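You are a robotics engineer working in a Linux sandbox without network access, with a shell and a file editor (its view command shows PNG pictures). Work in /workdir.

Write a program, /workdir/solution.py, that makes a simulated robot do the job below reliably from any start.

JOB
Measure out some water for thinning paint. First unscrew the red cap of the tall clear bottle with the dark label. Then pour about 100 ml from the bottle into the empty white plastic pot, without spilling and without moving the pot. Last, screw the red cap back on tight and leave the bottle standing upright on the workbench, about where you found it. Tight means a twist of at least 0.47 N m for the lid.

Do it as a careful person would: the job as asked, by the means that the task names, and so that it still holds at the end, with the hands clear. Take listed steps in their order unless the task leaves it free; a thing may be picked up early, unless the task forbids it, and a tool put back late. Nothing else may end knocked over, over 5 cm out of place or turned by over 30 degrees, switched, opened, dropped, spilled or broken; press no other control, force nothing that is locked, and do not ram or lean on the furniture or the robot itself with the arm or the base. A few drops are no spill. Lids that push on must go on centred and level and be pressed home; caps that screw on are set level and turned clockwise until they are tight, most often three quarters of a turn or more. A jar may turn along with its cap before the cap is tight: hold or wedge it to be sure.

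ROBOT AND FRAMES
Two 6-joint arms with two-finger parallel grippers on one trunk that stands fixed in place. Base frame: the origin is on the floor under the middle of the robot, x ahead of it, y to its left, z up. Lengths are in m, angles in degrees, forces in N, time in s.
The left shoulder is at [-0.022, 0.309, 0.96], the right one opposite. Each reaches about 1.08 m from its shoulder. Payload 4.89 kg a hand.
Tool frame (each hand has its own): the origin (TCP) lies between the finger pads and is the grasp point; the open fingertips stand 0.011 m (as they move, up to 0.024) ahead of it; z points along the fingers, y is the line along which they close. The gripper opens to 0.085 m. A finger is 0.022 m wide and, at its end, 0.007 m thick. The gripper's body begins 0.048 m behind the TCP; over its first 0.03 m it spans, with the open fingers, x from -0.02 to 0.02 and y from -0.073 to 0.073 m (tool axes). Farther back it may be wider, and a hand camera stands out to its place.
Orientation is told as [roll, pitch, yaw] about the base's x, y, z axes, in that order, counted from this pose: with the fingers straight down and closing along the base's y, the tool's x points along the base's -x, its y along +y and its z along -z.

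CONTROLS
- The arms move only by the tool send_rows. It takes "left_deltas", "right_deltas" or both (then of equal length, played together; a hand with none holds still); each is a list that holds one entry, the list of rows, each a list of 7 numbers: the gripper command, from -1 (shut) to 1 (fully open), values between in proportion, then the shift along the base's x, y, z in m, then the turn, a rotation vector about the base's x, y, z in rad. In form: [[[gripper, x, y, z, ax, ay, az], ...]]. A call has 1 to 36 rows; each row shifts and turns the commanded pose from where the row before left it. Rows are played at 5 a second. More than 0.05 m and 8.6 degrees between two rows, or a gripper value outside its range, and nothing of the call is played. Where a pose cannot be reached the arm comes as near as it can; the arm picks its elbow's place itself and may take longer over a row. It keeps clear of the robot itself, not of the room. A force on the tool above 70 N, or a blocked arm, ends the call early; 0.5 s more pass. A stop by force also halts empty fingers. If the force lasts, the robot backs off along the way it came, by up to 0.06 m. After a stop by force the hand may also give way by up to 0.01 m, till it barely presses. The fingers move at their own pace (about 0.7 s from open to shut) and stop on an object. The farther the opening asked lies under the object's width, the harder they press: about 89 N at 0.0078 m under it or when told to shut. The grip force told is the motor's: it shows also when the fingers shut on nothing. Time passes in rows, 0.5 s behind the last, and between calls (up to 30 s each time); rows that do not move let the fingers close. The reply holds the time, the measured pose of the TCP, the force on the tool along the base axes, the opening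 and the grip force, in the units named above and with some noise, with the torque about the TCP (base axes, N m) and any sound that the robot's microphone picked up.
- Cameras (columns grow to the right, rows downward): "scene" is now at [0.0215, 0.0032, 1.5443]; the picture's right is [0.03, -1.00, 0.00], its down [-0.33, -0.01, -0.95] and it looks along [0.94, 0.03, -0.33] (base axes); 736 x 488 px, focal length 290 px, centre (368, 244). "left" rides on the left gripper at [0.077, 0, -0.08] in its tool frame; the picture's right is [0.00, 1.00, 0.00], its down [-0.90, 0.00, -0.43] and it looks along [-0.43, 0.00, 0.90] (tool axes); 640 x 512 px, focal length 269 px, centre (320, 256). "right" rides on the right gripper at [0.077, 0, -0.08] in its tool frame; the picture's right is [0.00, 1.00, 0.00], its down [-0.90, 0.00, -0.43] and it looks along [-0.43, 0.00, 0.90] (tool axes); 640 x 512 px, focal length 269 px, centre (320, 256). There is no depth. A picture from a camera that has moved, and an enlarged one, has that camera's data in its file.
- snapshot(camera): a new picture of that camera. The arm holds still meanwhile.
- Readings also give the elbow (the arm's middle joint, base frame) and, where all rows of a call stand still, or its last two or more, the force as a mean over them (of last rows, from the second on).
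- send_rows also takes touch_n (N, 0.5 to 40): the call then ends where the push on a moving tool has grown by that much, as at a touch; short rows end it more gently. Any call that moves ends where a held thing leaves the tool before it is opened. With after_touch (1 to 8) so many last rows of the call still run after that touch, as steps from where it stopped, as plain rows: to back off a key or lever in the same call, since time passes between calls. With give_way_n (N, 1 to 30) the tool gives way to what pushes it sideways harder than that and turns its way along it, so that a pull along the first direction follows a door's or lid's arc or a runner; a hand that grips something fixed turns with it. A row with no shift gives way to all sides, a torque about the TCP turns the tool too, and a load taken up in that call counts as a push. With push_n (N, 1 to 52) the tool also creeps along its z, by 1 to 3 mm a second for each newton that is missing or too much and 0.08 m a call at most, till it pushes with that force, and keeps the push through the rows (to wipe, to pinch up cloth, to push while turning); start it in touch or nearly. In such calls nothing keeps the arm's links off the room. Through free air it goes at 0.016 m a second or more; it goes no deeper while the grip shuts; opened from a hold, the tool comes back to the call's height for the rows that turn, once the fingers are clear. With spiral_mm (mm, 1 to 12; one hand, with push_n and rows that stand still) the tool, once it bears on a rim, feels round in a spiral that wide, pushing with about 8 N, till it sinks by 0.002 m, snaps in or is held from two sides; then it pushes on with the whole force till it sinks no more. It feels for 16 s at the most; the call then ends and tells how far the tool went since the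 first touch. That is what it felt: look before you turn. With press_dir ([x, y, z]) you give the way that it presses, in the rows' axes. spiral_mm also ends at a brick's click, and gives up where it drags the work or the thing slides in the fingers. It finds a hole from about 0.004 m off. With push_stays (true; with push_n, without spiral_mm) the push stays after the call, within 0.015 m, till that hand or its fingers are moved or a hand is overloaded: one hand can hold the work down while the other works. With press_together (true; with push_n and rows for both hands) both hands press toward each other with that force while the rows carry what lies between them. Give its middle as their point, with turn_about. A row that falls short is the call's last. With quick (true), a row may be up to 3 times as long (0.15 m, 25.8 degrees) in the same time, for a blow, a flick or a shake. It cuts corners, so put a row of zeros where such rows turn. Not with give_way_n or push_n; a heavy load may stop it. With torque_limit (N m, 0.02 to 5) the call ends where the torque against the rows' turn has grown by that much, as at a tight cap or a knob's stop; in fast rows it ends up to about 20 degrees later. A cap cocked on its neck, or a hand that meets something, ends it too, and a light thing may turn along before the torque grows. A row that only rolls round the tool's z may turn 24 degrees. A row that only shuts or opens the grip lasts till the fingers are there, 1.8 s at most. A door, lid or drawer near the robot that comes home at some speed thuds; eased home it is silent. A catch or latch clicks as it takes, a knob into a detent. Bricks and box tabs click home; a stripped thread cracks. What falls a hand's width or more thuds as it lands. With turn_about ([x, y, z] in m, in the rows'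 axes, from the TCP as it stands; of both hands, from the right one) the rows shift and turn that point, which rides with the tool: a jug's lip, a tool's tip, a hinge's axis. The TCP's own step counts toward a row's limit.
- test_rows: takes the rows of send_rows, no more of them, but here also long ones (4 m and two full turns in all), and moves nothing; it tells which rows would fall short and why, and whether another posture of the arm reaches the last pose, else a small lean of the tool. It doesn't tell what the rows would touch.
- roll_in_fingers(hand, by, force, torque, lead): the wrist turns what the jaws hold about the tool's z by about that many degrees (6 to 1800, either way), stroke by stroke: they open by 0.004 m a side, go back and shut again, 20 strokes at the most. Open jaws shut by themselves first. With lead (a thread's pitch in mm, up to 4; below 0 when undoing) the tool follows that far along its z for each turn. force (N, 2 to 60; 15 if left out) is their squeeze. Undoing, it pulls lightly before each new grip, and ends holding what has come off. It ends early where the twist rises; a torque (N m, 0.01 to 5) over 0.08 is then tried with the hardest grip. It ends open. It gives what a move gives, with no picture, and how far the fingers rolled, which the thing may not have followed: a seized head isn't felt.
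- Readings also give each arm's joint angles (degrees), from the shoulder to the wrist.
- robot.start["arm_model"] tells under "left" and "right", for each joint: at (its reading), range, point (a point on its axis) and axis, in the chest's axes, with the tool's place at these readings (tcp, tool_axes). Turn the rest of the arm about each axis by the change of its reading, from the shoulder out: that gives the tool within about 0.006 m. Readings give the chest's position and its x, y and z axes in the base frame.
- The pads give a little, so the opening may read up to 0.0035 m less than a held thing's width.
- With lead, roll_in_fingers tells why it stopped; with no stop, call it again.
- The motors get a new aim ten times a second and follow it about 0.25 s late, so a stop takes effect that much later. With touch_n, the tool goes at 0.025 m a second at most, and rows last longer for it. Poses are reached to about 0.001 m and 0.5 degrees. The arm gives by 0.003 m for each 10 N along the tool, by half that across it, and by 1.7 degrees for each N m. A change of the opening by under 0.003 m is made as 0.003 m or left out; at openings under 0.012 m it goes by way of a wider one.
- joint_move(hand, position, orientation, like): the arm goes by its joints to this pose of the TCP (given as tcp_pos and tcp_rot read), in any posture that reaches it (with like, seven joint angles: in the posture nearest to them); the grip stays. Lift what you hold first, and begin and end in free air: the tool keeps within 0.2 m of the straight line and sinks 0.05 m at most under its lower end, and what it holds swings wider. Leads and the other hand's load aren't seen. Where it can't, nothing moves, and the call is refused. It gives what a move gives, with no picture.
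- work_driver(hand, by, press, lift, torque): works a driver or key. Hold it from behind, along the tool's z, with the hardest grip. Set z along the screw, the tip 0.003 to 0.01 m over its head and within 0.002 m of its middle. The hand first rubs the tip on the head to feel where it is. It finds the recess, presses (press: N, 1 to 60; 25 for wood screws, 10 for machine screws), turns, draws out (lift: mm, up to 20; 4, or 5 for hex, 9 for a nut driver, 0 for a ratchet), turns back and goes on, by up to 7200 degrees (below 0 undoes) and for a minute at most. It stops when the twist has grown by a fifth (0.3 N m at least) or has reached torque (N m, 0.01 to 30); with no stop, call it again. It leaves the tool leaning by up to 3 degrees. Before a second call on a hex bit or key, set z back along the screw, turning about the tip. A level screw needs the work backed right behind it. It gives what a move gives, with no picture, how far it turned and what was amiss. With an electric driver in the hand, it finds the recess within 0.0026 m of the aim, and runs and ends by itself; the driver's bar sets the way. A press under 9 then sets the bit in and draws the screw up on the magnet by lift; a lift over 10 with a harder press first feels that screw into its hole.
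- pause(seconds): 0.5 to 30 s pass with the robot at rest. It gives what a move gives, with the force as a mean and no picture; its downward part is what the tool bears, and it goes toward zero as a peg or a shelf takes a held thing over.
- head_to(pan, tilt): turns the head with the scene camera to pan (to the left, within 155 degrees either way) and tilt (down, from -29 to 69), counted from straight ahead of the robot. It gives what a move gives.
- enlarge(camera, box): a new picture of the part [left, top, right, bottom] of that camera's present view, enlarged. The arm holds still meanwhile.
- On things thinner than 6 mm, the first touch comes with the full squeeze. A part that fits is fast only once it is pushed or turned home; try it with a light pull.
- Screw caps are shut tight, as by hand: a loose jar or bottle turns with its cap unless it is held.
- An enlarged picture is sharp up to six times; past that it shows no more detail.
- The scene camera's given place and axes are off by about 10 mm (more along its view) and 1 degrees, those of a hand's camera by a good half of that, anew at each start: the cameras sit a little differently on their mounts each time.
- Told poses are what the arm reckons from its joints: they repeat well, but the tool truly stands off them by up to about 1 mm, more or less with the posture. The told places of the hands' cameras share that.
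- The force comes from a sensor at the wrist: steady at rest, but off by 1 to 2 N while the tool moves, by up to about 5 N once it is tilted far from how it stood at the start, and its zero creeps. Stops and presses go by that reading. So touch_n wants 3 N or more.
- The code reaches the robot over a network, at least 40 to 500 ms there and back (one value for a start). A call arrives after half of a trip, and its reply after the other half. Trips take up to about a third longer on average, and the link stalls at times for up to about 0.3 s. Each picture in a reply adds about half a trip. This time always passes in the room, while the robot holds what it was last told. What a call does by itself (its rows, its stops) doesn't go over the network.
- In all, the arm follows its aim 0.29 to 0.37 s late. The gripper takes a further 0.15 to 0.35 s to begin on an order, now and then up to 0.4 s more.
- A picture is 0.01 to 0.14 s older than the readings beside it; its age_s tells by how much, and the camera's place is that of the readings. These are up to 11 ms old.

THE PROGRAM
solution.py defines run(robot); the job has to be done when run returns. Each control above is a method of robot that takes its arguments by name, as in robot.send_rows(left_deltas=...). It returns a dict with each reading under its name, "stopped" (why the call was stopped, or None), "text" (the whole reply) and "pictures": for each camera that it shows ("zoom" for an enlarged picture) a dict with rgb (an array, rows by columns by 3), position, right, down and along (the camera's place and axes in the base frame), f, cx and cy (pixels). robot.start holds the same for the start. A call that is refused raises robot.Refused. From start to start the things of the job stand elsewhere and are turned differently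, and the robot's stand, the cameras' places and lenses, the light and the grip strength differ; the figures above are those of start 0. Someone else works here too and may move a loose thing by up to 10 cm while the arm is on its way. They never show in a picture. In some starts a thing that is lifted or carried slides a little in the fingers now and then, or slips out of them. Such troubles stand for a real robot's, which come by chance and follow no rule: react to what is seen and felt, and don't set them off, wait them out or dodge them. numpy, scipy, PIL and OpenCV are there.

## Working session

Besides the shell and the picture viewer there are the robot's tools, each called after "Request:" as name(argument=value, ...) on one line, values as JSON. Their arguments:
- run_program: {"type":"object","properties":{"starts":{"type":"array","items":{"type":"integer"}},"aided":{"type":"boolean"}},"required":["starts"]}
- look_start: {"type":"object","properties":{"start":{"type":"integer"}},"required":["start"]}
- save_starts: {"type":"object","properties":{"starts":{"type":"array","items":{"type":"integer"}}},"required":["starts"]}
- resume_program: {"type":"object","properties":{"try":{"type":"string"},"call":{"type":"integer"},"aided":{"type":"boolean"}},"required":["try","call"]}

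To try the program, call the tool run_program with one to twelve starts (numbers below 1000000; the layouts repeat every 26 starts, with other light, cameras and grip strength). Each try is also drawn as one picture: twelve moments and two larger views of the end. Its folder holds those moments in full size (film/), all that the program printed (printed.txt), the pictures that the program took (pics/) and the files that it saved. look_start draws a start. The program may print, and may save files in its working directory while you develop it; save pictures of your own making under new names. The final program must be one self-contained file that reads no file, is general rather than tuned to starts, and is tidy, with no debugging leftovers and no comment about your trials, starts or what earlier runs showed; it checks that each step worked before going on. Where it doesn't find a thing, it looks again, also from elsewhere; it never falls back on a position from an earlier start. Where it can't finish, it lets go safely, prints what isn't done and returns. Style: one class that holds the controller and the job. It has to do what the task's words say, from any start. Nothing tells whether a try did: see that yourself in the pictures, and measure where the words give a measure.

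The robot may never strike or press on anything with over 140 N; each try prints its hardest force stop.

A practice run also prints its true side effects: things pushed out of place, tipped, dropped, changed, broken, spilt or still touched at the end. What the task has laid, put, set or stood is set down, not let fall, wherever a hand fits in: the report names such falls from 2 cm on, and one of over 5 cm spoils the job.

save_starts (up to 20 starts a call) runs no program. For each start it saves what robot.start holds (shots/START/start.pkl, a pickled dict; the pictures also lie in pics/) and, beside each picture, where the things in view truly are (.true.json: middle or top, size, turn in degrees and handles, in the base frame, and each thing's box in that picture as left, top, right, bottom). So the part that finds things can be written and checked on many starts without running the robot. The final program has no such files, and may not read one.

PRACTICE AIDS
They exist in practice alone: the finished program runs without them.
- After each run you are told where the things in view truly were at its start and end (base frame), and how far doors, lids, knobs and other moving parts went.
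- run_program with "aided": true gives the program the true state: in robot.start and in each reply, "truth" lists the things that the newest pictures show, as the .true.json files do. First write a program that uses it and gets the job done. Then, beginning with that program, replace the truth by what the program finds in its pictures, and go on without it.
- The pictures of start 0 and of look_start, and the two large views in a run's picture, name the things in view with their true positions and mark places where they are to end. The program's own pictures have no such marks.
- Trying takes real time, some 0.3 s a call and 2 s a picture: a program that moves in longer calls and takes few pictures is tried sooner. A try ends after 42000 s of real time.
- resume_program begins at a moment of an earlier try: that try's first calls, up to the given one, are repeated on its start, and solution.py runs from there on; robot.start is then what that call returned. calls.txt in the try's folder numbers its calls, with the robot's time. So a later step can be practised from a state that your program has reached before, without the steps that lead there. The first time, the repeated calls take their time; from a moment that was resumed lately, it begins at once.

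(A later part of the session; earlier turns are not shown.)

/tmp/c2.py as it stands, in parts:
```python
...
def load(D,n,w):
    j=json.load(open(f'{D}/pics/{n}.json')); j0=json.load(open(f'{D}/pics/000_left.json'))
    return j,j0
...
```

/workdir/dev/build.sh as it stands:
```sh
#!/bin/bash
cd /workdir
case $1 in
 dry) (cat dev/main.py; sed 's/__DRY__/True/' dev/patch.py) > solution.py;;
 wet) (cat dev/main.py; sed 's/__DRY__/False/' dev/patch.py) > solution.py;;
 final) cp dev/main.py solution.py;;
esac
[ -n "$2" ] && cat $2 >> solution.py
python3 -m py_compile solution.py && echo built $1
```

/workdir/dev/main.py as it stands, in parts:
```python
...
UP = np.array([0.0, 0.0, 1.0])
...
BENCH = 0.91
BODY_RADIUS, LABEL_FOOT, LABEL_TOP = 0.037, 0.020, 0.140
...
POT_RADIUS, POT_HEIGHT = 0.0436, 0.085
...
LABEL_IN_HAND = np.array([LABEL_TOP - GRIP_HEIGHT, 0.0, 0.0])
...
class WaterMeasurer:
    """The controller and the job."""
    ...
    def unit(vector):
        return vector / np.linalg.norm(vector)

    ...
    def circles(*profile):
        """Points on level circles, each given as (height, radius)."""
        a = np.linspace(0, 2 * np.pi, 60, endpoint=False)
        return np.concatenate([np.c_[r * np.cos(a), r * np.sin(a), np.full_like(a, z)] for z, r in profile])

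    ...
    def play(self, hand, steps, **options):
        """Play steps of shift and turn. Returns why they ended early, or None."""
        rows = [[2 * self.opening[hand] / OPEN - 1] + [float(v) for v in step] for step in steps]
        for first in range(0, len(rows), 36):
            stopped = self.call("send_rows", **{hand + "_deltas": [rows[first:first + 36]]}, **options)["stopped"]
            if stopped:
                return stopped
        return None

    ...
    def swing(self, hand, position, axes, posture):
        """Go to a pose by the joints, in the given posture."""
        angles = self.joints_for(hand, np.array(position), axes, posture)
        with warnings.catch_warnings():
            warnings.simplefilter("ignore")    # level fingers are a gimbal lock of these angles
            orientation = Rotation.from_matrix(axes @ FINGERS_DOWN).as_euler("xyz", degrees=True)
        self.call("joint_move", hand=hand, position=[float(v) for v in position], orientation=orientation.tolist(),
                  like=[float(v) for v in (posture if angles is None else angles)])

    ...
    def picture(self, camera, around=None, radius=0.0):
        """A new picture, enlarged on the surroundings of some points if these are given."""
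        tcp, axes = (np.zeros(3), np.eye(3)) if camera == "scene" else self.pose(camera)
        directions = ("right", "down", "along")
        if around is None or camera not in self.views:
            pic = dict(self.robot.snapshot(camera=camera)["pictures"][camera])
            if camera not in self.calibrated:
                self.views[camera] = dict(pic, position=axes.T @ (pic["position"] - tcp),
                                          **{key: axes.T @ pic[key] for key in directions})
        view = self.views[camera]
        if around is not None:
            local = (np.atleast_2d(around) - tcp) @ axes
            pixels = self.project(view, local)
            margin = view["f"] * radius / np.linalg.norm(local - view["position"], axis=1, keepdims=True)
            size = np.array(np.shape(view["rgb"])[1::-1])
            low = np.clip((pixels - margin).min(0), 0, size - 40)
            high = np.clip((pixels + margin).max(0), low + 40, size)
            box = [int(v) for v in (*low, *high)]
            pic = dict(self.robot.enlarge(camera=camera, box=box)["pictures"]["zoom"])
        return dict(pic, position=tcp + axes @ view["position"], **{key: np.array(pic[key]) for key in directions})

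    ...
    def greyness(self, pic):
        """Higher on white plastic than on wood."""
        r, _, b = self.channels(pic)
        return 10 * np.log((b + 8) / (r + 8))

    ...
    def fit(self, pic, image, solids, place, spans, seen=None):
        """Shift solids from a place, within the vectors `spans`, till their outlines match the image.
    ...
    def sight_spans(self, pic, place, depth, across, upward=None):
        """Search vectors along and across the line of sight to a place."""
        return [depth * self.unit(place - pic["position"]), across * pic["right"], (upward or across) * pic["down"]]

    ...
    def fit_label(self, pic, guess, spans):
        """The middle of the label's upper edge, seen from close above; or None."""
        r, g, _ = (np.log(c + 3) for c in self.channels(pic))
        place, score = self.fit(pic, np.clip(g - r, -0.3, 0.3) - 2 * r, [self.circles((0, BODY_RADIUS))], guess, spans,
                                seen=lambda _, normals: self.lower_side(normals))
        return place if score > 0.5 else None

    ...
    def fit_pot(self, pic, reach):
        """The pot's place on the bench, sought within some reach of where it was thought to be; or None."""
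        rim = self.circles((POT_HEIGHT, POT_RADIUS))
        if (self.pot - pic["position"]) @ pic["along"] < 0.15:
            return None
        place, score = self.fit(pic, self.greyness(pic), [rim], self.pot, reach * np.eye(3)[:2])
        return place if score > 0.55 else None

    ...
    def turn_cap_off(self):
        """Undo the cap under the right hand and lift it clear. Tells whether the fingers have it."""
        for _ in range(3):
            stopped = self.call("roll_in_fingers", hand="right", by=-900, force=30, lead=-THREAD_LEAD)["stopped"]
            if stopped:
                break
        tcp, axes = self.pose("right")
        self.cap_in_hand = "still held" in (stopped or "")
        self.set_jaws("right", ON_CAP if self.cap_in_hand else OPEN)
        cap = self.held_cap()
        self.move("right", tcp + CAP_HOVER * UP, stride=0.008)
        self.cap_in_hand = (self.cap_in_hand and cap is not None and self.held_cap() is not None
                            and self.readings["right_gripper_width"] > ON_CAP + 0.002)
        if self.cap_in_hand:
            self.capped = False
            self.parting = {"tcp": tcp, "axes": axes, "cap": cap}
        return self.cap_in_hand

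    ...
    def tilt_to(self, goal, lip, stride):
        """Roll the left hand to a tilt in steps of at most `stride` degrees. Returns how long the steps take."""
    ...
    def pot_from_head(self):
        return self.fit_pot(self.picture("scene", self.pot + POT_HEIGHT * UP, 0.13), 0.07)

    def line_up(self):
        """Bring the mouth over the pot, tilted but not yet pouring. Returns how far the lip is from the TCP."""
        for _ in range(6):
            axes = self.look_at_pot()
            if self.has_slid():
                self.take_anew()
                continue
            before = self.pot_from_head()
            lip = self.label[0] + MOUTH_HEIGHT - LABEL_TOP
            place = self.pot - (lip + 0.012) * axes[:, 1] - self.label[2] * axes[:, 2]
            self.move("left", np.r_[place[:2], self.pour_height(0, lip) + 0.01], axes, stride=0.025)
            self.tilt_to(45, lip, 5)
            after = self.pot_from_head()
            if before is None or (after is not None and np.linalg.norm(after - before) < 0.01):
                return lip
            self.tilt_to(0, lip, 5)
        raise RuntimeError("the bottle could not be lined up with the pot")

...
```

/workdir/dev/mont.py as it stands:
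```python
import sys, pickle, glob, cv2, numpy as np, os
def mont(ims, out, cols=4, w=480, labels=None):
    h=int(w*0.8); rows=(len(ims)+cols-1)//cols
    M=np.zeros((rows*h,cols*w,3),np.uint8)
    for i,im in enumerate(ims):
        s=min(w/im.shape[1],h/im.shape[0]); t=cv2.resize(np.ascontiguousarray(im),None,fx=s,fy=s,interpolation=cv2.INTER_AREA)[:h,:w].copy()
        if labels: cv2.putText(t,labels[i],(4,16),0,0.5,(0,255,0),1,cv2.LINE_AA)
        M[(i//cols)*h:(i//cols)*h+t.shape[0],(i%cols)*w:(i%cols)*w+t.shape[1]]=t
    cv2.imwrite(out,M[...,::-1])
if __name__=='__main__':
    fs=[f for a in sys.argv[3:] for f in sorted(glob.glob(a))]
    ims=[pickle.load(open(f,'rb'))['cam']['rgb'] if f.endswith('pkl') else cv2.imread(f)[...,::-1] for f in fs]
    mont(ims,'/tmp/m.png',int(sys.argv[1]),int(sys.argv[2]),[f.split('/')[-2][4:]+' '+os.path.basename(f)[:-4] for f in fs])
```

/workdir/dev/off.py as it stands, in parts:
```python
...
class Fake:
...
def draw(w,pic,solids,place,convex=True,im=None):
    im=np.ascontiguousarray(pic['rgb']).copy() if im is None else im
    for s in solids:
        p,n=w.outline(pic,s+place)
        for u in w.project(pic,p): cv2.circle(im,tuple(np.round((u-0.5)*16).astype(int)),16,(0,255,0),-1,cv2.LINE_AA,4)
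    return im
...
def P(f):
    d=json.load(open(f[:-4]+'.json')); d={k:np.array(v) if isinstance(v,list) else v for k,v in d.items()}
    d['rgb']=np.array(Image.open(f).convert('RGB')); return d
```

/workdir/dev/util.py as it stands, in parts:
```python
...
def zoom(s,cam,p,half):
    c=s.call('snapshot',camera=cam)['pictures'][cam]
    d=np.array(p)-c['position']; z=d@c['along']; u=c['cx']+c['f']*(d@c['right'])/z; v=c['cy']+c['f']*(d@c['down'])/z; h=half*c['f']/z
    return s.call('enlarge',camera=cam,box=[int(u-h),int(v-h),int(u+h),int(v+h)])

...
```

View /tmp/m.png

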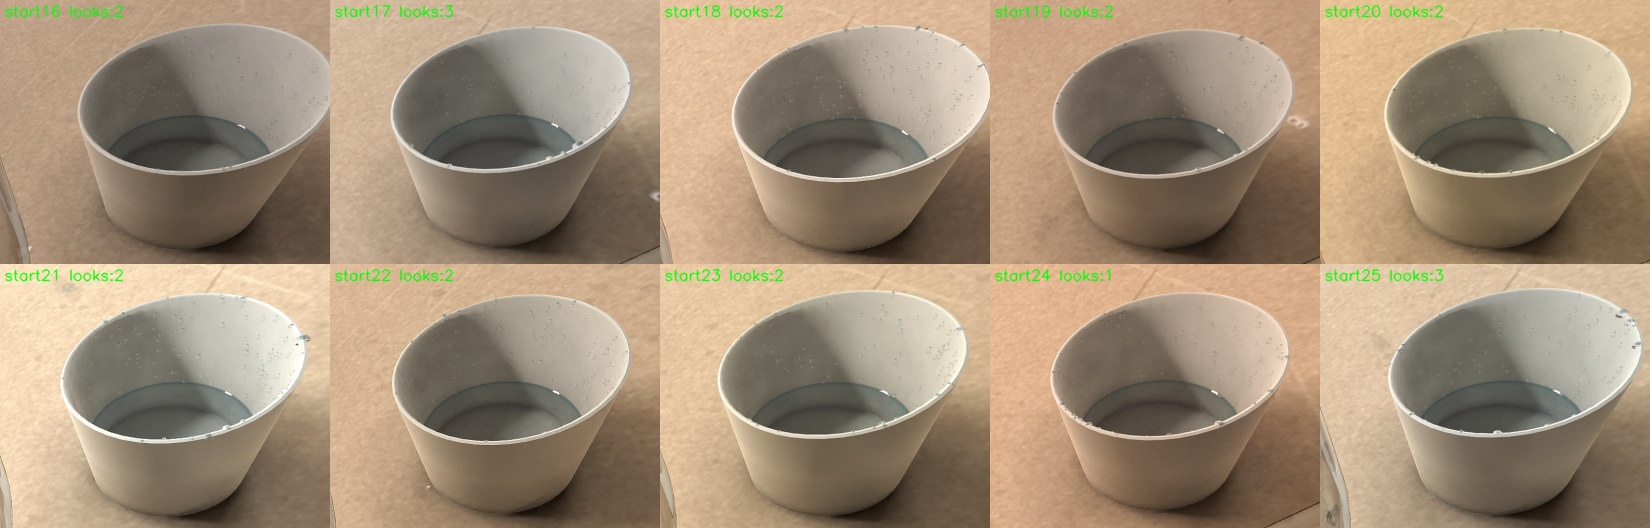

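View /tmp/m2.png

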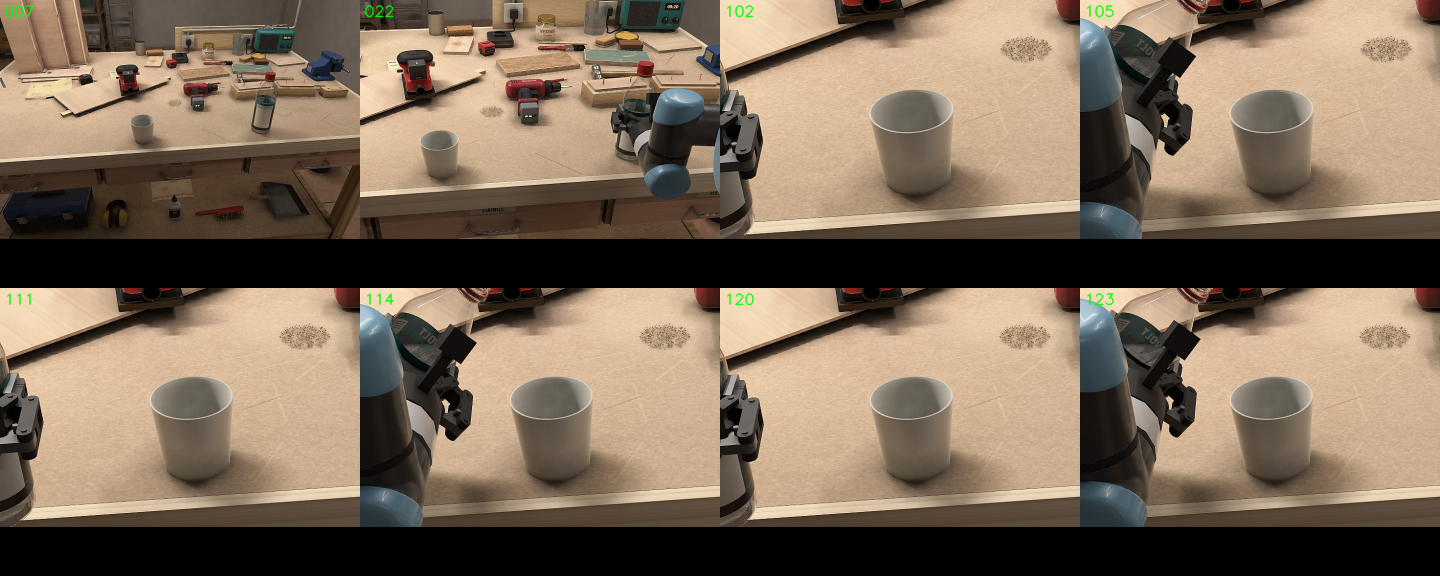

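```bash
cd /workdir && cat > /tmp/a.py <<'E'
exec(open('/workdir/dev/off.py').read())
POT={16:(.855,.021),17:(.735,.068),18:(.899,.175),19:(.837,.297),20:(.788,.162),21:(.855,.148),22:(.842,.172),23:(.911,.144),24:(.882,.027),25:(.89,.139)}
ims=[]
for d in sorted(glob.glob('runs/018_*')+glob.glob('runs/020_*')):
    n=int(d[-2:]); w=WaterMeasurer(Fake()); w.pot=np.r_[POT[n],BENCH]; o=[]
    for f in sorted(glob.glob(d+'/pics/*zoom.png')):
        p=P(f)
        if p['position'][2]>1.45 and int(os.path.basename(f)[:3])>40:
            pl,sc=w.fit(p,w.greyness(p),[w.circles((POT_HEIGHT,POT_RADIUS))],w.pot,0.07*np.eye(3)[:2])
            o.append('%s %.2f'%(np.round((pl-w.pot)[:2]*1000).astype(int).tolist(),sc))
            if n==24 and len(ims)<2:
                ims.append(draw(w,p,[w.circles((POT_HEIGHT,POT_RADIUS))],pl)); g=w.greyness(p); ims.append(np.dstack([np.clip((g+5)*45,0,255).astype(np.uint8)]*3))
    print(n,' | '.join(o))
mont(ims,'/tmp/m.png',2,640)
E
python3 /tmp/a.py
```

```text
16 [-40, -3] 0.98 | [-39, -3] 0.98 | [-40, -3] 0.98 | [-40, -3] 0.98
17 [3, -3] 0.99 | [3, -3] 0.98 | [3, -3] 0.99 | [3, -3] 0.99 | [3, -3] 0.99 | [3, -3] 0.99
18 [4, 25] 0.75 | [4, 25] 0.76 | [4, 25] 0.78 | [4, 25] 0.78
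19 [20, 6] 0.86 | [20, 6] 0.87 | [20, 6] 0.84 | [20, 6] 0.87
20 [3, 5] 0.99 | [3, 5] 0.99 | [3, 5] 0.99 | [3, 5] 0.99
21 [6, -19] 0.99 | [6, -19] 0.99 | [6, -19] 0.98 | [6, -19] 0.99
22 [-5, 2] 0.99 | [-5, 2] 0.99 | [-5, 2] 0.99 | [-5, 2] 0.99
23 [21, 8] 0.99 | [21, 8] 0.99 | [21, 8] 0.99 | [21, 8] 0.99
24 [18, -8] 0.56 | [25, -7] 0.51 | [25, -7] 0.50 | [25, -7] 0.52 | [25, -7] 0.51 | [18, -8] 0.56
25 [-28, -11] 0.99 | [-29, -11] 0.99 | [-28, -11] 0.99 | [-28, -11] 0.99 | [-28, -11] 0.99 | [-28, -11] 0.99
```

View /tmp/m.png

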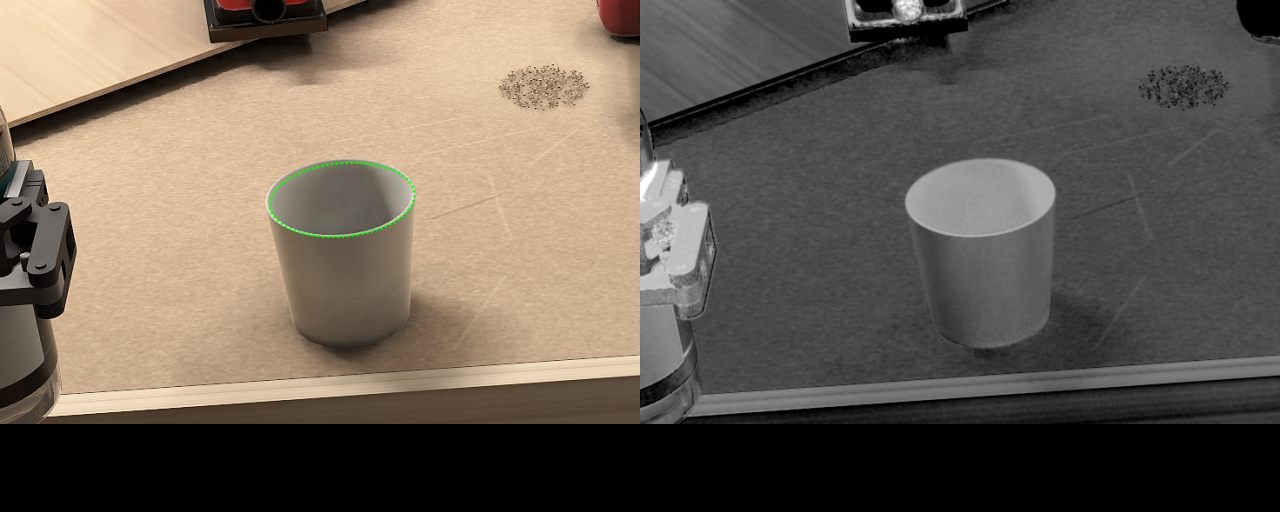

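```bash
cd /workdir && cp dev/main.py dev/main_v14.py && python3 - <<'E'
s=open('dev/main.py').read()
def rep(a,b):
    global s
    assert s.count(a)==1,(a,s.count(a)); s=s.replace(a,b)
rep('''        return self.fit_pot(self.picture("scene", self.pot + POT_HEIGHT * UP, 0.13), 0.07)
''','''        """The direction in which the scene camera sees the pot's rim; or None."""
        guess = self.pot + POT_HEIGHT * UP
        pic = self.picture("scene", guess, 0.13)
        place, score = self.fit(pic, self.greyness(pic), [self.circles((0, POT_RADIUS))], guess,
                                self.sight_spans(pic, guess, 0.1, 0.06))
        return self.unit(place - pic["position"]) if score > 0.55 else None
''')
rep('''        """Bring the mouth over the pot, tilted but not yet pouring. Returns how far the lip is from the TCP."""
        for _ in range(6):
''','''        """Bring the mouth over the pot, tilted but not yet pouring. Returns how far the lip is from the TCP.

        The hand does not see the pot from there, so the head checks that it has not been moved meanwhile.
        """
        lost_from = None
        for _ in range(6):
''')
rep('''            if before is None or (after is not None and np.linalg.norm(after - before) < 0.01):
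                return lip
            self.tilt_to(0, lip, 5)
''','''            if before is None or (after is not None and np.linalg.norm(after - before) < 0.007):
                return lip
            if after is None:
                if lost_from is not None and np.linalg.norm(self.pot - lost_from) < 0.005:
                    return lip    # lost twice at the same place: the arm hides it
                lost_from = self.pot
            self.tilt_to(0, lip, 5)
''')
open('dev/main.py','w').write(s)
E
cat > /tmp/a.py <<'E'
exec(open('/workdir/dev/off.py').read())
import time
POT={16:(.855,.021),17:(.735,.068),18:(.899,.175),19:(.837,.297),20:(.788,.162),21:(.855,.148),22:(.842,.172),23:(.911,.144),24:(.882,.027),25:(.89,.139)}
for d in sorted(glob.glob('runs/018_*')+glob.glob('runs/020_*')):
    n=int(d[-2:]); w=WaterMeasurer(Fake()); w.pot=np.r_[POT[n],BENCH]; o=[]; first=None
    for f in sorted(glob.glob(d+'/pics/*zoom.png')):
        p=P(f)
        if p['position'][2]>1.45 and int(os.path.basename(f)[:3])>40:
            w.picture=lambda *a:p; t=time.time(); v=w.pot_from_head(); t=time.time()-t
            first=v if first is None else first
            o.append('%.1f %.2f'%(1000*np.linalg.norm(v-first),w.sc))
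    print(n,' | '.join(o),'%.2fs'%t)
E
python3 /tmp/a.py
```

```text
16 0.0 0.99 | 0.1 0.99 | 0.0 0.99 | 0.0 0.99 0.07s
17 0.0 0.99 | 0.1 0.99 | 0.1 0.99 | 0.1 0.99 | 0.1 0.99 | 0.1 0.99 0.07s
18 0.0 0.99 | 0.1 0.99 | 0.0 0.99 | 0.1 0.99 0.08s
19 0.0 0.98 | 0.2 0.98 | 0.1 0.98 | 0.1 0.98 0.08s
20 0.0 0.99 | 0.0 0.99 | 0.0 0.99 | 0.0 0.99 0.07s
21 0.0 0.99 | 0.1 0.99 | 0.0 0.99 | 0.1 0.99 0.07s
22 0.0 0.99 | 0.1 0.99 | 0.1 0.99 | 0.1 0.99 0.07s
23 0.0 0.99 | 0.0 0.99 | 0.0 0.99 | 0.1 0.99 0.07s
24 0.0 0.98 | 0.0 0.98 | 0.0 0.98 | 0.1 0.98 | 0.0 0.98 | 0.0 0.98 0.07s
25 0.0 0.99 | 0.1 0.99 | 0.0 0.99 | 0.0 0.99 | 0.1 0.99 | 0.1 0.99 0.08s
```

```bash
cd /workdir && dev/build.sh final && awk 'length>120' solution.py | wc -l
```

```text
built final
0
```

Request:
run_program(starts=[2600,3121,4162,5203,6244,7285,8326,9367,10408,11449,12490,13531])

```text
start 2600: the program ran to its end; ended at 332 s after 168 calls; force stops 0; side effects: none; picture: runs/021_start2600/film.png
truly, at the start (base frame, m): deionised water bottle middle [0.937, -0.409, 1.031], turned -141.0 degrees; mixing pot middle [0.867, 0.143, 0.953], turned -51.0 degrees
truly, at the end (base frame, m): deionised water bottle middle [0.938, -0.41, 1.031], turned -151.0 degrees; mixing pot middle [0.867, 0.143, 0.953], turned -51.0 degrees
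truly, parts that move: tools drawer slides from 0 (shut) to 340 (open) mm: 0 at the start, 0 to 0 on the way, 0 at the end; driver chuck turns from 0 (shut) to 360 (open) degrees: -0 at the start, -0 to -0 on the way, -0 at the end; driver trigger slides from 0 (shut) to 8 (open) mm: -0 at the start, -0 to -0 on the way, -0 at the end; first screw slides from 0 (shut) to 18 (open) mm: 0 at the start, 0 to 0 on the way, 0 at the end; second nail slides from 0 (shut) to 18 (open) mm: 0 at the start, 0 to 0 on the way, 0 at the end; fixings drawer slides from 0 (shut) to 340 (open) mm: 0 at the start, 0 to 0 on the way, 0 at the end; abrasives drawer slides from 0 (shut) to 340 (open) mm: 0 at the start, 0 to 0 on the way, 0 at the end
done: 95 ml poured, cap tight, bottle back in its place

start 3121: the program ran to its end; ended at 235 s after 124 calls; force stops 0; side effects: none; picture: runs/021_start3121/film.png
truly, at the start (base frame, m): deionised water bottle middle [0.933, -0.053, 1.031], turned 76.0 degrees; mixing pot middle [0.933, 0.186, 0.953], turned -164.0 degrees
truly, at the end (base frame, m): deionised water bottle middle [0.936, -0.053, 1.031], turned 73.0 degrees; mixing pot middle [0.933, 0.186, 0.953], turned -164.0 degrees
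truly, parts that move: fixings drawer slides from 0 (shut) to 340 (open) mm: 0 at the start, 0 to 0 on the way, 0 at the end; driver trigger slides from 0 (shut) to 8 (open) mm: -0 at the start, -0 to -0 on the way, -0 at the end; driver chuck turns from 0 (shut) to 360 (open) degrees: -0 at the start, -0 to -0 on the way, -0 at the end; sander switch slides from 0 (shut) to 14 (open) mm: -0 at the start, -0 to -0 on the way, -0 at the end; abrasives drawer slides from 0 (shut) to 340 (open) mm: 0 at the start, 0 to 0 on the way, 0 at the end
done: 97 ml poured, cap tight, bottle back in its place

start 4162: the program ran to its end; ended at 272 s after 131 calls; force stops 0; side effects: none; picture: runs/021_start4162/film.png
truly, at the start (base frame, m): deionised water bottle middle [0.83, -0.25, 1.031], turned -90.0 degrees; mixing pot middle [0.85, 0.1, 0.953], turned -90.0 degrees
truly, at the end (base frame, m): deionised water bottle middle [0.829, -0.25, 1.031], turned -80.0 degrees; mixing pot middle [0.85, 0.1, 0.953], turned -90.0 degrees; lid middle [0.829, -0.25, 1.145], turned 55.0 degrees
truly, parts that move: fixings drawer slides from 0 (shut) to 340 (open) mm: 0 at the start, 0 to 0 on the way, 0 at the end; driver trigger slides from 0 (shut) to 8 (open) mm: -0 at the start, -0 to -0 on the way, -0 at the end; driver chuck turns from 0 (shut) to 360 (open) degrees: -0 at the start, -0 to -0 on the way, -0 at the end; abrasives drawer slides from 0 (shut) to 340 (open) mm: 0 at the start, 0 to 0 on the way, 0 at the end
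done: 102 ml poured, cap tight, bottle back in its place

start 5203: the program ran to its end; ended at 335 s after 181 calls; force stops 0; side effects: none; picture: runs/021_start5203/film.png
truly, at the start (base frame, m): deionised water bottle middle [0.862, -0.536, 1.031], turned 4.0 degrees; mixing pot middle [0.844, 0.033, 0.953], turned -20.0 degrees
truly, at the end (base frame, m): deionised water bottle middle [0.864, -0.534, 1.031], turned 0.0 degrees; mixing pot middle [0.844, 0.033, 0.953], turned -20.0 degrees
truly, parts that move: tools drawer slides from 0 (shut) to 340 (open) mm: 0 at the start, 0 to 0 on the way, 0 at the end; driver chuck turns from 0 (shut) to 360 (open) degrees: -0 at the start, -0 to -0 on the way, -0 at the end; driver trigger slides from 0 (shut) to 8 (open) mm: -0 at the start, -0 to -0 on the way, -0 at the end; first screw slides from 0 (shut) to 18 (open) mm: 0 at the start, 0 to 0 on the way, 0 at the end; second screw slides from 0 (shut) to 18 (open) mm: 0 at the start, 0 to 0 on the way, 0 at the end; fixings drawer slides from 0 (shut) to 340 (open) mm: 0 at the start, 0 to 0 on the way, 0 at the end; sander switch slides from 0 (shut) to 14 (open) mm: -0 at the start, -0 to -0 on the way, -0 at the end; abrasives drawer slides from 0 (shut) to 340 (open) mm: 0 at the start, 0 to 0 on the way, 0 at the end
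done: 100 ml poured, cap tight, bottle back in its place

start 6244: the program ran to its end; ended at 214 s after 117 calls; force stops 0; side effects: none; picture: runs/021_start6244/film.png
truly, at the start (base frame, m): deionised water bottle middle [0.986, 0.028, 1.031], turned -123.0 degrees; mixing pot middle [0.932, 0.177, 0.953], turned 19.0 degrees
truly, at the end (base frame, m): deionised water bottle middle [0.986, 0.027, 1.031], turned -121.0 degrees; mixing pot middle [0.932, 0.177, 0.953], turned 19.0 degrees
truly, parts that move: fixings drawer slides from 0 (shut) to 340 (open) mm: 0 at the start, 0 to 0 on the way, 0 at the end; driver trigger slides from 0 (shut) to 8 (open) mm: -0 at the start, -0 to -0 on the way, -0 at the end; sander switch slides from 0 (shut) to 14 (open) mm: -0 at the start, -0 to -0 on the way, -0 at the end; driver chuck turns from 0 (shut) to 360 (open) degrees: -0 at the start, -0 to -0 on the way, -0 at the end; abrasives drawer slides from 0 (shut) to 340 (open) mm: 0 at the start, 0 to 0 on the way, 0 at the end
done: 98 ml poured, cap tight, bottle back in its place

start 7285: the program ran to its end; ended at 255 s after 137 calls; force stops 0; side effects: none; picture: runs/021_start7285/film.png
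truly, at the start (base frame, m): deionised water bottle middle [0.886, -0.14, 1.031], turned -23.0 degrees; mixing pot middle [0.884, 0.211, 0.953], turned 157.0 degrees
truly, at the end (base frame, m): deionised water bottle middle [0.89, -0.143, 1.031], turned -31.0 degrees; mixing pot middle [0.884, 0.211, 0.953], turned 157.0 degrees; lid middle [0.89, -0.143, 1.146], turned 56.0 degrees
truly, parts that move: fixings drawer slides from 0 (shut) to 340 (open) mm: 0 at the start, 0 to 0 on the way, 0 at the end; driver trigger slides from 0 (shut) to 8 (open) mm: -0 at the start, -0 to -0 on the way, -0 at the end; driver chuck turns from 0 (shut) to 360 (open) degrees: -0 at the start, -0 to -0 on the way, -0 at the end; abrasives drawer slides from 0 (shut) to 340 (open) mm: 0 at the start, 0 to 0 on the way, 0 at the end
done: 101 ml poured, cap tight, bottle back in its place

start 8326: the program ran to its end; ended at 372 s after 212 calls; force stops 0; side effects: none; picture: runs/021_start8326/film.png
truly, at the start (base frame, m): deionised water bottle middle [0.915, -0.397, 1.031], turned -91.0 degrees; mixing pot middle [0.975, 0.06, 0.953], turned -123.0 degrees
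truly, at the end (base frame, m): deionised water bottle middle [0.915, -0.398, 1.031], turned -81.0 degrees; mixing pot middle [0.975, 0.06, 0.953], turned -123.0 degrees
truly, parts that move: driver trigger slides from 0 (shut) to 8 (open) mm: -0 at the start, -0 to -0 on the way, -0 at the end; driver chuck turns from 0 (shut) to 360 (open) degrees: -0 at the start, -0 to -0 on the way, -0 at the end; tools drawer slides from 0 (shut) to 340 (open) mm: 0 at the start, 0 to 0 on the way, 0 at the end; fixings drawer slides from 0 (shut) to 340 (open) mm: 0 at the start, 0 to 0 on the way, 0 at the end; first screw slides from 0 (shut) to 18 (open) mm: 0 at the start, 0 to 0 on the way, 0 at the end; abrasives drawer slides from 0 (shut) to 340 (open) mm: 0 at the start, 0 to 0 on the way, 0 at the end; sander switch slides from 0 (shut) to 14 (open) mm: -0 at the start, -0 to -0 on the way, -0 at the end
done: 99 ml poured, cap tight, bottle back in its place

start 9367: the program ran to its end; ended at 307 s after 160 calls; force stops 0; side effects: none; picture: runs/021_start9367/film.png
truly, at the start (base frame, m): deionised water bottle middle [0.832, -0.236, 1.031], turned -93.0 degrees; mixing pot middle [0.843, 0.223, 0.953], turned 174.0 degrees
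truly, at the end (base frame, m): deionised water bottle middle [0.832, -0.236, 1.031], turned -99.0 degrees; mixing pot middle [0.843, 0.223, 0.953], turned 174.0 degrees
truly, parts that move: driver trigger slides from 0 (shut) to 8 (open) mm: -0 at the start, -0 to -0 on the way, -0 at the end; tools drawer slides from 0 (shut) to 340 (open) mm: 0 at the start, 0 to 0 on the way, 0 at the end; driver chuck turns from 0 (shut) to 360 (open) degrees: -0 at the start, -0 to -0 on the way, -0 at the end; fixings drawer slides from 0 (shut) to 340 (open) mm: 0 at the start, 0 to 0 on the way, 0 at the end; second screw slides from 0 (shut) to 18 (open) mm: 0 at the start, 0 to 0 on the way, 0 at the end; abrasives drawer slides from 0 (shut) to 340 (open) mm: 0 at the start, 0 to 0 on the way, 0 at the end
done: 94 ml poured, cap tight, bottle back in its place

start 10408: the program ran to its end; ended at 293 s after 167 calls; force stops 0; side effects: none; picture: runs/021_start10408/film.png
truly, at the start (base frame, m): deionised water bottle middle [0.788, -0.365, 1.031], turned -48.0 degrees; mixing pot middle [0.831, 0.268, 0.953], turned -170.0 degrees
truly, at the end (base frame, m): deionised water bottle middle [0.79, -0.366, 1.031], turned -56.0 degrees; mixing pot middle [0.831, 0.268, 0.953], turned -170.0 degrees
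truly, parts that move: tools drawer slides from 0 (shut) to 340 (open) mm: 0 at the start, 0 to 0 on the way, 0 at the end; fixings drawer slides from 0 (shut) to 340 (open) mm: 0 at the start, 0 to 0 on the way, 0 at the end; driver trigger slides from 0 (shut) to 8 (open) mm: -0 at the start, -0 to -0 on the way, -0 at the end; abrasives drawer slides from 0 (shut) to 340 (open) mm: 0 at the start, 0 to 0 on the way, 0 at the end
done: 96 ml poured, cap tight, bottle back in its place

start 11449: the program ran to its end; ended at 242 s after 117 calls; force stops 0; side effects: none; picture: runs/021_start11449/film.png
truly, at the start (base frame, m): deionised water bottle middle [0.743, -0.192, 1.031], turned 7.0 degrees; mixing pot middle [0.808, 0.011, 0.953], turned -110.0 degrees; lid middle [0.743, -0.192, 1.145], turned 7.0 degrees
truly, at the end (base frame, m): deionised water bottle middle [0.742, -0.192, 1.031], turned 15.0 degrees; mixing pot middle [0.808, 0.011, 0.953], turned -110.0 degrees; lid middle [0.742, -0.192, 1.146], turned 100.0 degrees
truly, parts that move: fixings drawer slides from 0 (shut) to 340 (open) mm: 0 at the start, 0 to 0 on the way, 0 at the end; driver trigger slides from 0 (shut) to 8 (open) mm: -0 at the start, -0 to -0 on the way, -0 at the end; driver chuck turns from 0 (shut) to 360 (open) degrees: -0 at the start, -0 to -0 on the way, -0 at the end; sander switch slides from 0 (shut) to 14 (open) mm: -0 at the start, -0 to -0 on the way, -0 at the end; abrasives drawer slides from 0 (shut) to 340 (open) mm: 0 at the start, 0 to 0 on the way, 0 at the end
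done: 95 ml poured, cap tight, bottle back in its place

start 12490: the program ran to its end; ended at 220 s after 120 calls; force stops 0; side effects: none; picture: runs/021_start12490/film.png
truly, at the start (base frame, m): deionised water bottle middle [0.953, 0.064, 1.031], turned 150.0 degrees; mixing pot middle [0.832, 0.221, 0.953], turned 133.0 degrees
truly, at the end (base frame, m): deionised water bottle middle [0.951, 0.064, 1.031], turned 152.0 degrees; mixing pot middle [0.832, 0.221, 0.953], turned 133.0 degrees
truly, parts that move: fixings drawer slides from 0 (shut) to 340 (open) mm: 0 at the start, 0 to 0 on the way, 0 at the end; driver trigger slides from 0 (shut) to 8 (open) mm: -0 at the start, -0 to -0 on the way, -0 at the end; driver chuck turns from 0 (shut) to 360 (open) degrees: -0 at the start, -0 to -0 on the way, -0 at the end; sander switch slides from 0 (shut) to 14 (open) mm: -0 at the start, -0 to -0 on the way, -0 at the end; first screw slides from 0 (shut) to 18 (open) mm: 0 at the start, 0 to 0 on the way, 0 at the end; abrasives drawer slides from 0 (shut) to 340 (open) mm: 0 at the start, 0 to 0 on the way, 0 at the end
done: 96 ml poured, cap tight, bottle back in its place

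start 13531: the program ran to its end; ended at 280 s after 128 calls; force stops 0; side effects: none; picture: runs/021_start13531/film.png
truly, at the start (base frame, m): deionised water bottle middle [0.894, -0.08, 1.031], turned 70.0 degrees; mixing pot middle [0.93, 0.243, 0.953], turned 145.0 degrees
truly, at the end (base frame, m): deionised water bottle middle [0.893, -0.078, 1.031], turned 68.0 degrees; mixing pot middle [0.93, 0.243, 0.953], turned 145.0 degrees
truly, parts that move: fixings drawer slides from 0 (shut) to 340 (open) mm: 0 at the start, 0 to 0 on the way, 0 at the end; driver trigger slides from 0 (shut) to 8 (open) mm: -0 at the start, -0 to -0 on the way, -0 at the end; driver chuck turns from 0 (shut) to 360 (open) degrees: -0 at the start, -0 to -0 on the way, -0 at the end; abrasives drawer slides from 0 (shut) to 340 (open) mm: 0 at the start, 0 to 0 on the way, 0 at the end
done: 98 ml poured, cap tight, bottle back in its place
```

```bash
cd /workdir && cmp solution.py dev/main.py && cat > /tmp/chk.py <<'E'
import glob,json,os,sys,cv2,numpy as np
sys.path.insert(0,'/workdir/dev'); from mont import mont
ims=[];lab=[];ends=[]
for d in sorted(glob.glob(sys.argv[1]),key=lambda d:int(d.split('start')[1])):
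    c=[];heads=0
    for f in sorted(glob.glob(d+'/pics/*zoom.json')):
        j=json.load(open(f)); r=np.array(j['right']); p=j['position']
        if abs(r[2])>0.3 and p[2]<1.25: c.append(f)
    ims.append(cv2.imread(c[-1][:-5]+'.png')[...,::-1]); lab.append(d.split('_')[-1]+' looks:%d'%len(c))
    e=cv2.imread(sorted(glob.glob(d+'/film/11_*'))[0])[...,::-1]; h,w=e.shape[:2]; ends.append(e[int(.15*h):int(.62*h),int(.2*w):int(.75*w)])
    k=''.join({'send_rows':'s','pause':'P','snapshot':'C','enlarge':'Z','roll_in_fingers':'R','joint_move':'J','head_to':'H'}[l.split()[3]] for l in open(d+'/calls.txt') if len(l.split())>3)
    import re
    print(d.split('_')[-1],'lifts',len(re.findall(r'(?<=[sZ])Ps{1,2}P(?=[Cs])',k.split('R')[0]))+len(re.findall(r'sPsPC',k[k.index('R'):])),'fetch',k.count('J')>3,'rolls',k.count('R'),'surveys',k.count('H'), k if len(sys.argv)>2 else '')
mont(ims,'/tmp/m.png',6,270,lab); mont(ends,'/tmp/m2.png',4,400,lab)
E
python3 /tmp/chk.py 'runs/021_*' v; grep roll runs/021_start4162/calls.txt
```

```text
start2600 lifts 3 fetch True rolls 2 surveys 1 JJJHCZJJsCZZsZsssZPsPCCsssssZsJsCZZsZsssPsPCsCsCZsZsCssssRsZsZZsZssZCZssZsPPPPPPsPPPPPPsPPPPPPssPssZssZCZssZsPsPssZsCsCssZsZZCssssZRssssCsssssZsJJsCZZsZsssPsPCCsssssZsJ
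start3121 lifts 1 fetch False rolls 2 surveys 1 JJJHCZsCZZsZsssPsPCsCsCZsZsCssRsZsZZsZssZCZssZsPPPPPPsPPPPPPsPPPPPPsPPPPPPssPssZssZCZssZssPssZsCsCssZsZZCssssZsRssssCsssssZs
start4162 lifts 1 fetch False rolls 2 surveys 1 JJJHCZsCZZsZsssPsPCsCsCZsZsCsssRsZsZZsZssZsZCZssZsPPPPPPsPPPPPPsPPPPPPsPPPPPPsPsPssZssZCZssZsPPPsPssZsCsCssZsZZCssssZsRssssCsssssZs
start5203 lifts 4 fetch True rolls 2 surveys 1 JJJHCZJJsCZZsZsssZPsPCCsssssZsJsCZZsZsssPsPCsssssZsssPsPCsCsCZsZsCssssRsZsZZsZssZCZssZsPPPPPPsPPPPPPsPPPPPPssPssZssZCZssZsPsPssZsCsCssZsZZCssssZRssssCsssssZsJJsCZZsZsssPsPCCsssssZsJ
start6244 lifts 1 fetch False rolls 2 surveys 1 JJJHCZsCZZsZsssPsPCsCsCZsZsCssRsZsZZsZssZCZssZsPPPPPPsPPPPPPsPPPPPPsPsPssZssZCZssZsPsPssZsCsCssZsZZCsssZRssssCsssssZs
start7285 lifts 1 fetch False rolls 2 surveys 1 JJJHCZsCZZsZsssPsPCsCsCZsZsCsssRsZsZZsZssZsZCZssZsPPPPPPsPPPPPPsPPPPPPsPsPssZssZCZssZsPsPssZssZCZssZsPsPssZsCsCssZsZZCssssZsRssssCsssssZs
start8326 lifts 6 fetch True rolls 2 surveys 1 JJJHCZJJsCZZsZsssZPsPCCsssssZsJsCZZsZsssPsPCsCsCZsZsCssssRsZsZZsZssZCZssZsPPPPPPsPPPPPPsPPPPPPssPssZssZCZssZsPsPssZsCCsssssssCsCsssPsPCsssssCsssPsPCsssssCsssPsPCsCssZsZZCssssZRssssCsssssZsJJsCZZsZsssPsPCCsssssZsJ
start9367 lifts 3 fetch True rolls 2 surveys 1 JJJHCZJJsCZZsZsssZPsPCCsssssZsJsCZZsZsssPsPCsCsCZsZsCssssRsZsZZsZssZCZssZsPPPPPPsPPPPPPssPssZssZCZssZsPsPssZsCsCssZsZZCsssZRssssCsssssZsJJsCZZsZsssPsPCCsssssZsJ
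start10408 lifts 3 fetch True rolls 2 surveys 1 JJJHCZJJsCZZsZsssZPsPCCsssssZsJsCZZsZsssPsPCsCsCZsZsCssssRsZsZZsZssZCZssZsPPPPPPsPPPPPPsPPPsPssZssZCZssZsPPPsPssZsCsCssZsZZCssssZsRssssCsssssZsJJsCZZsZsssPsPCCsssssZsJ
start11449 lifts 1 fetch False rolls 2 surveys 1 JJJHCZsCZZsZsssPsPCsCsCZsZsCssRsZsZZsZssZCZssZsPPPPPPsPPPPPPsPPPPPPssPssZssZCZssZsPsPssZsCsCssZsZZCssssZRssssCsssssZs
start12490 lifts 1 fetch False rolls 2 surveys 1 JJJHCZsCZZsZsssPsPCsCsCZsZsCssssRsZsZZsZssZCZssZsPPPPPPsPPPPPPsPPPPPPssPssZssZCZssZsPPsPssZsCsCssZsZZCssssZRssssCsssssZs
start13531 lifts 1 fetch False rolls 2 surveys 1 JJJHCZsCZZsZsssPsPCsCsCZsZsCssRsZsZZsZssZCZssZsPPPPPPsPPPPPPsPPPPPPsPPPPPPsPPsPssZssZCZssZsPPsPssZsCsCssZsZZCssssZsRssssCsssssZs
32 77.8 s roll_in_fingers
119 249.1 s roll_in_fingers
```

View /tmp/m.png

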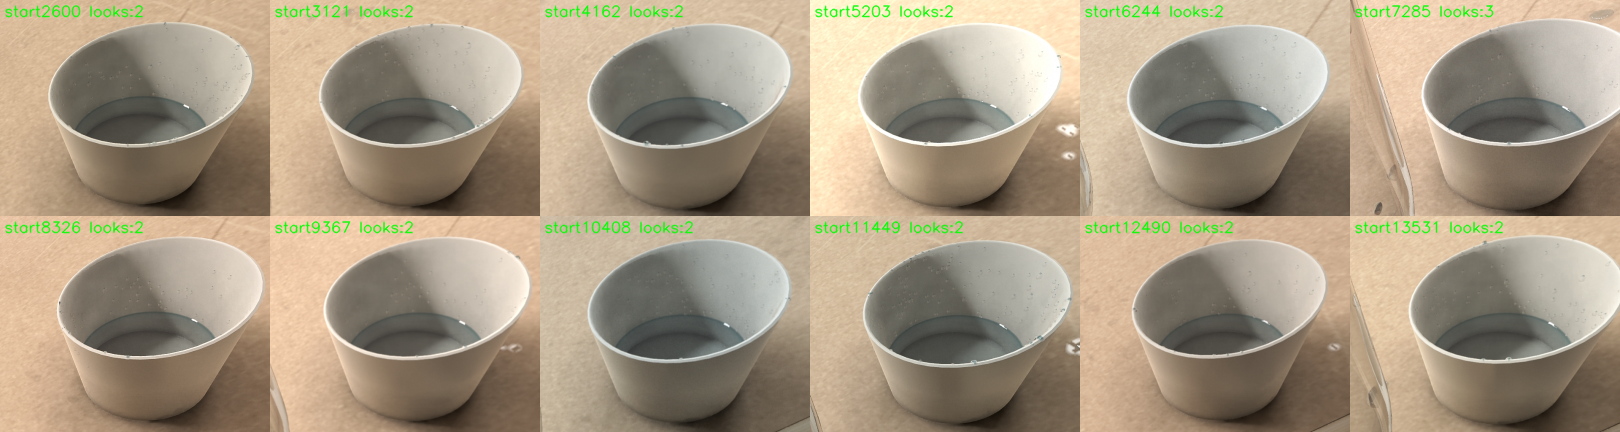

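View /tmp/m2.png

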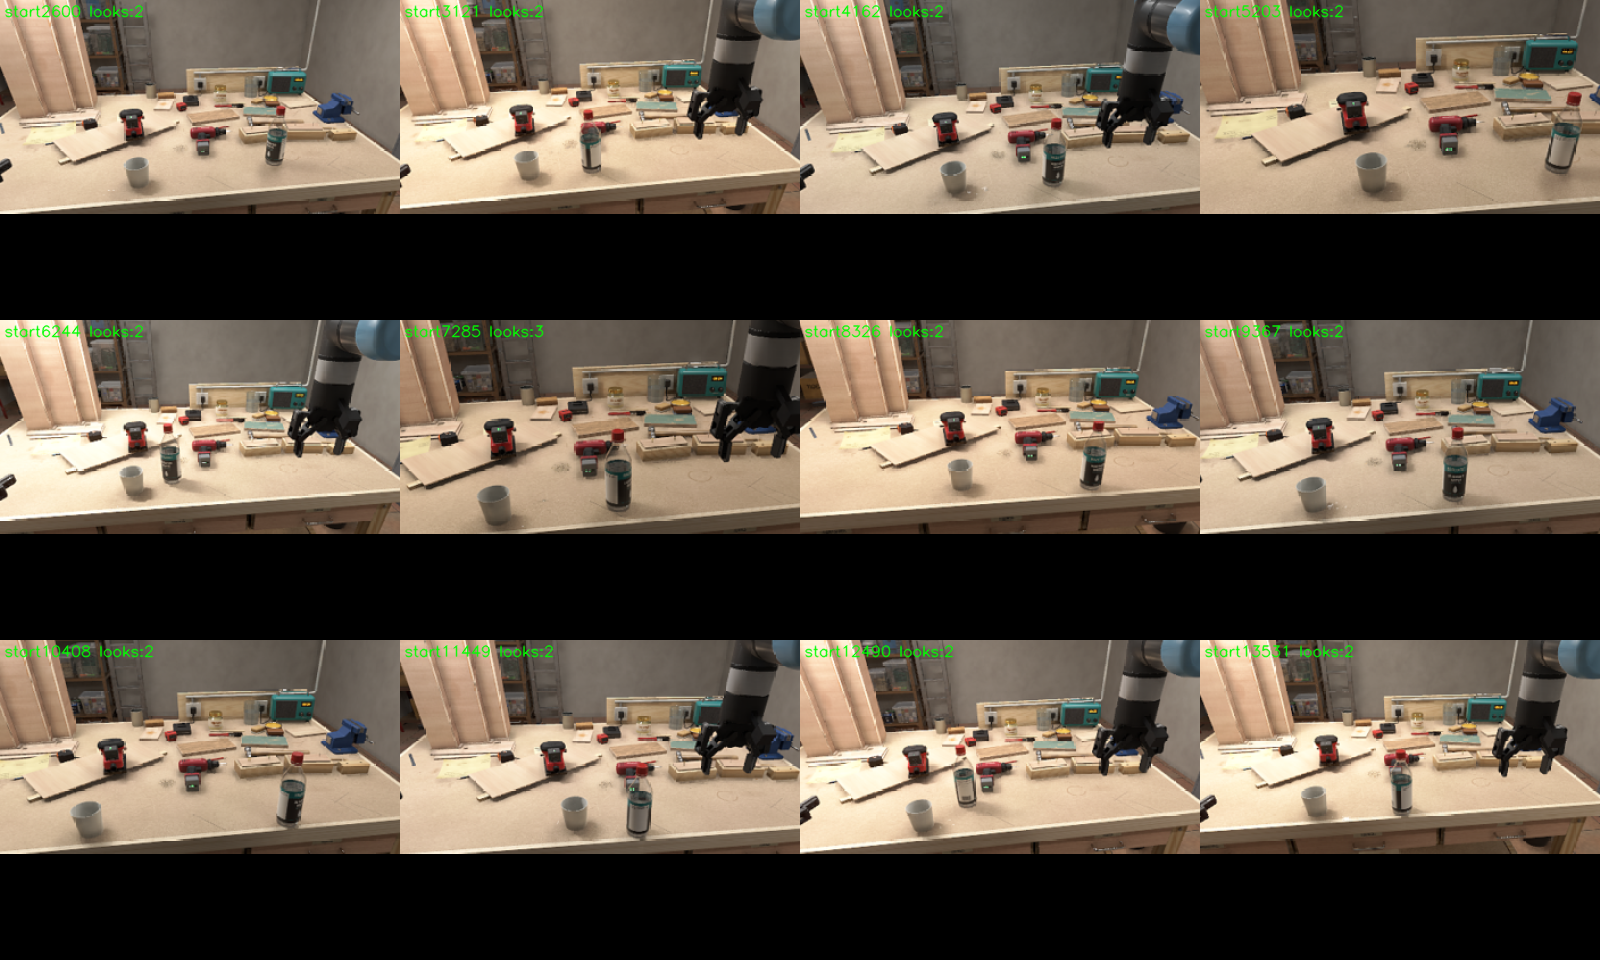

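```bash
cd /workdir && cat > /tmp/a.py <<'E'
exec(open('/workdir/dev/off.py').read())
ims=[];lab=[]
for d in ('runs/021_start8326','runs/021_start5203'):
  w=WaterMeasurer(Fake())
  C=np.array([[0,1,0],[-0.9,0,-0.43],[-0.43,0,0.9]],float); C/=np.linalg.norm(C,axis=1,keepdims=True)
  for f in sorted(glob.glob(d+'/pics/*_left.png'))[1:]:
    p=P(f); R=np.c_[p['right'],p['down'],p['along']]@C; tcp=p['position']-R@[0.077,0,-0.08]
    if abs(tcp[2]-1.075)>0.012: continue
    l=w.fit_label(p,tcp,R.T*[[0.027],[0.003],[0.018]])
    t='%s tcp %s %s %.2f'%(os.path.basename(f)[:3],np.round(tcp[:2],2),None if l is None else np.round((R.T@(l-tcp)-LABEL_IN_HAND)*1000),w.sc); print(d[-5:],t)
    if tcp[0]>0.7 and len(ims)<8:
        ims.append(p['rgb'] if l is None else draw(w,p,[w.circles((0,BODY_RADIUS))],l)); lab.append(d[-4:]+' '+t[:3])
mont(ims,'/tmp/m.png',4,400,lab)
E
python3 /tmp/a.py
cat > solution.py <<'E'
import numpy as np
def run(robot):
    def rows(g, deg):
        r = robot.send_rows(right_deltas=[[[g,0,0,0,0,0,float(np.radians(deg))]] + [[g,0,0,0,0,0,0]]*2])
        L = [t for t in r.get('truth', []) if t['name'] in ('lid', 'deionised water bottle')]
        print(deg, 'yaw', r['right_tcp_rot'][2], 'Tz', r['right_ft_torque'][2], [(t['name'][:3], t['yaw'], t['centre'][2], t['tilt']) for t in L])
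    print([l for l in robot.start['text'].split('\n') if l.startswith(('fingers', 'stopped'))])
    rows(-1, 0); rows(-1, 0)
    for _ in range(8): rows(-1, 1.5)
E
```

```text
t8326 054 tcp [ 0.9 -0.1] [  4.  -4. -10.] 0.98
t8326 057 tcp [ 0.6 -0.1] [  1.  -4. -12.] 0.94
t8326 065 tcp [ 0.6 -0.1] [  1.  -4. -12.] 0.94
t8326 160 tcp [ 0.9 -0.1] [-19.  -3.  -6.] 0.65
t8326 174 tcp [ 0.9 -0.1] [-27.  -3.  -5.] 0.79
t8326 189 tcp [ 1.  -0.1] [ 4. -3. -9.] 0.98
t8326 191 tcp [ 0.6 -0.1] [ 4. -4. -9.] 0.98
t8326 198 tcp [ 0.6 -0.1] [ 4. -4. -9.] 0.98
t8326 211 tcp [ 0.6 -0.1] [ 4. -4. -8.] 0.98
t5203 054 tcp [ 0.8 -0.2] [-16.   1.   4.] 0.72
t5203 070 tcp [ 0.8 -0.2] [ 4. -0.  2.] 0.96
t5203 073 tcp [ 0.6 -0.1] [ 4. -0.  2.] 0.97
t5203 081 tcp [ 0.6 -0.1] [ 4. -0.  2.] 0.97
t5203 157 tcp [ 0.6 -0.1] [-8. -0. -6.] 0.59
t5203 165 tcp [ 0.6 -0.1] [-8. -0. -6.] 0.61
t5203 177 tcp [ 0.6 -0.1] [-9. -1. -5.] 0.69
```

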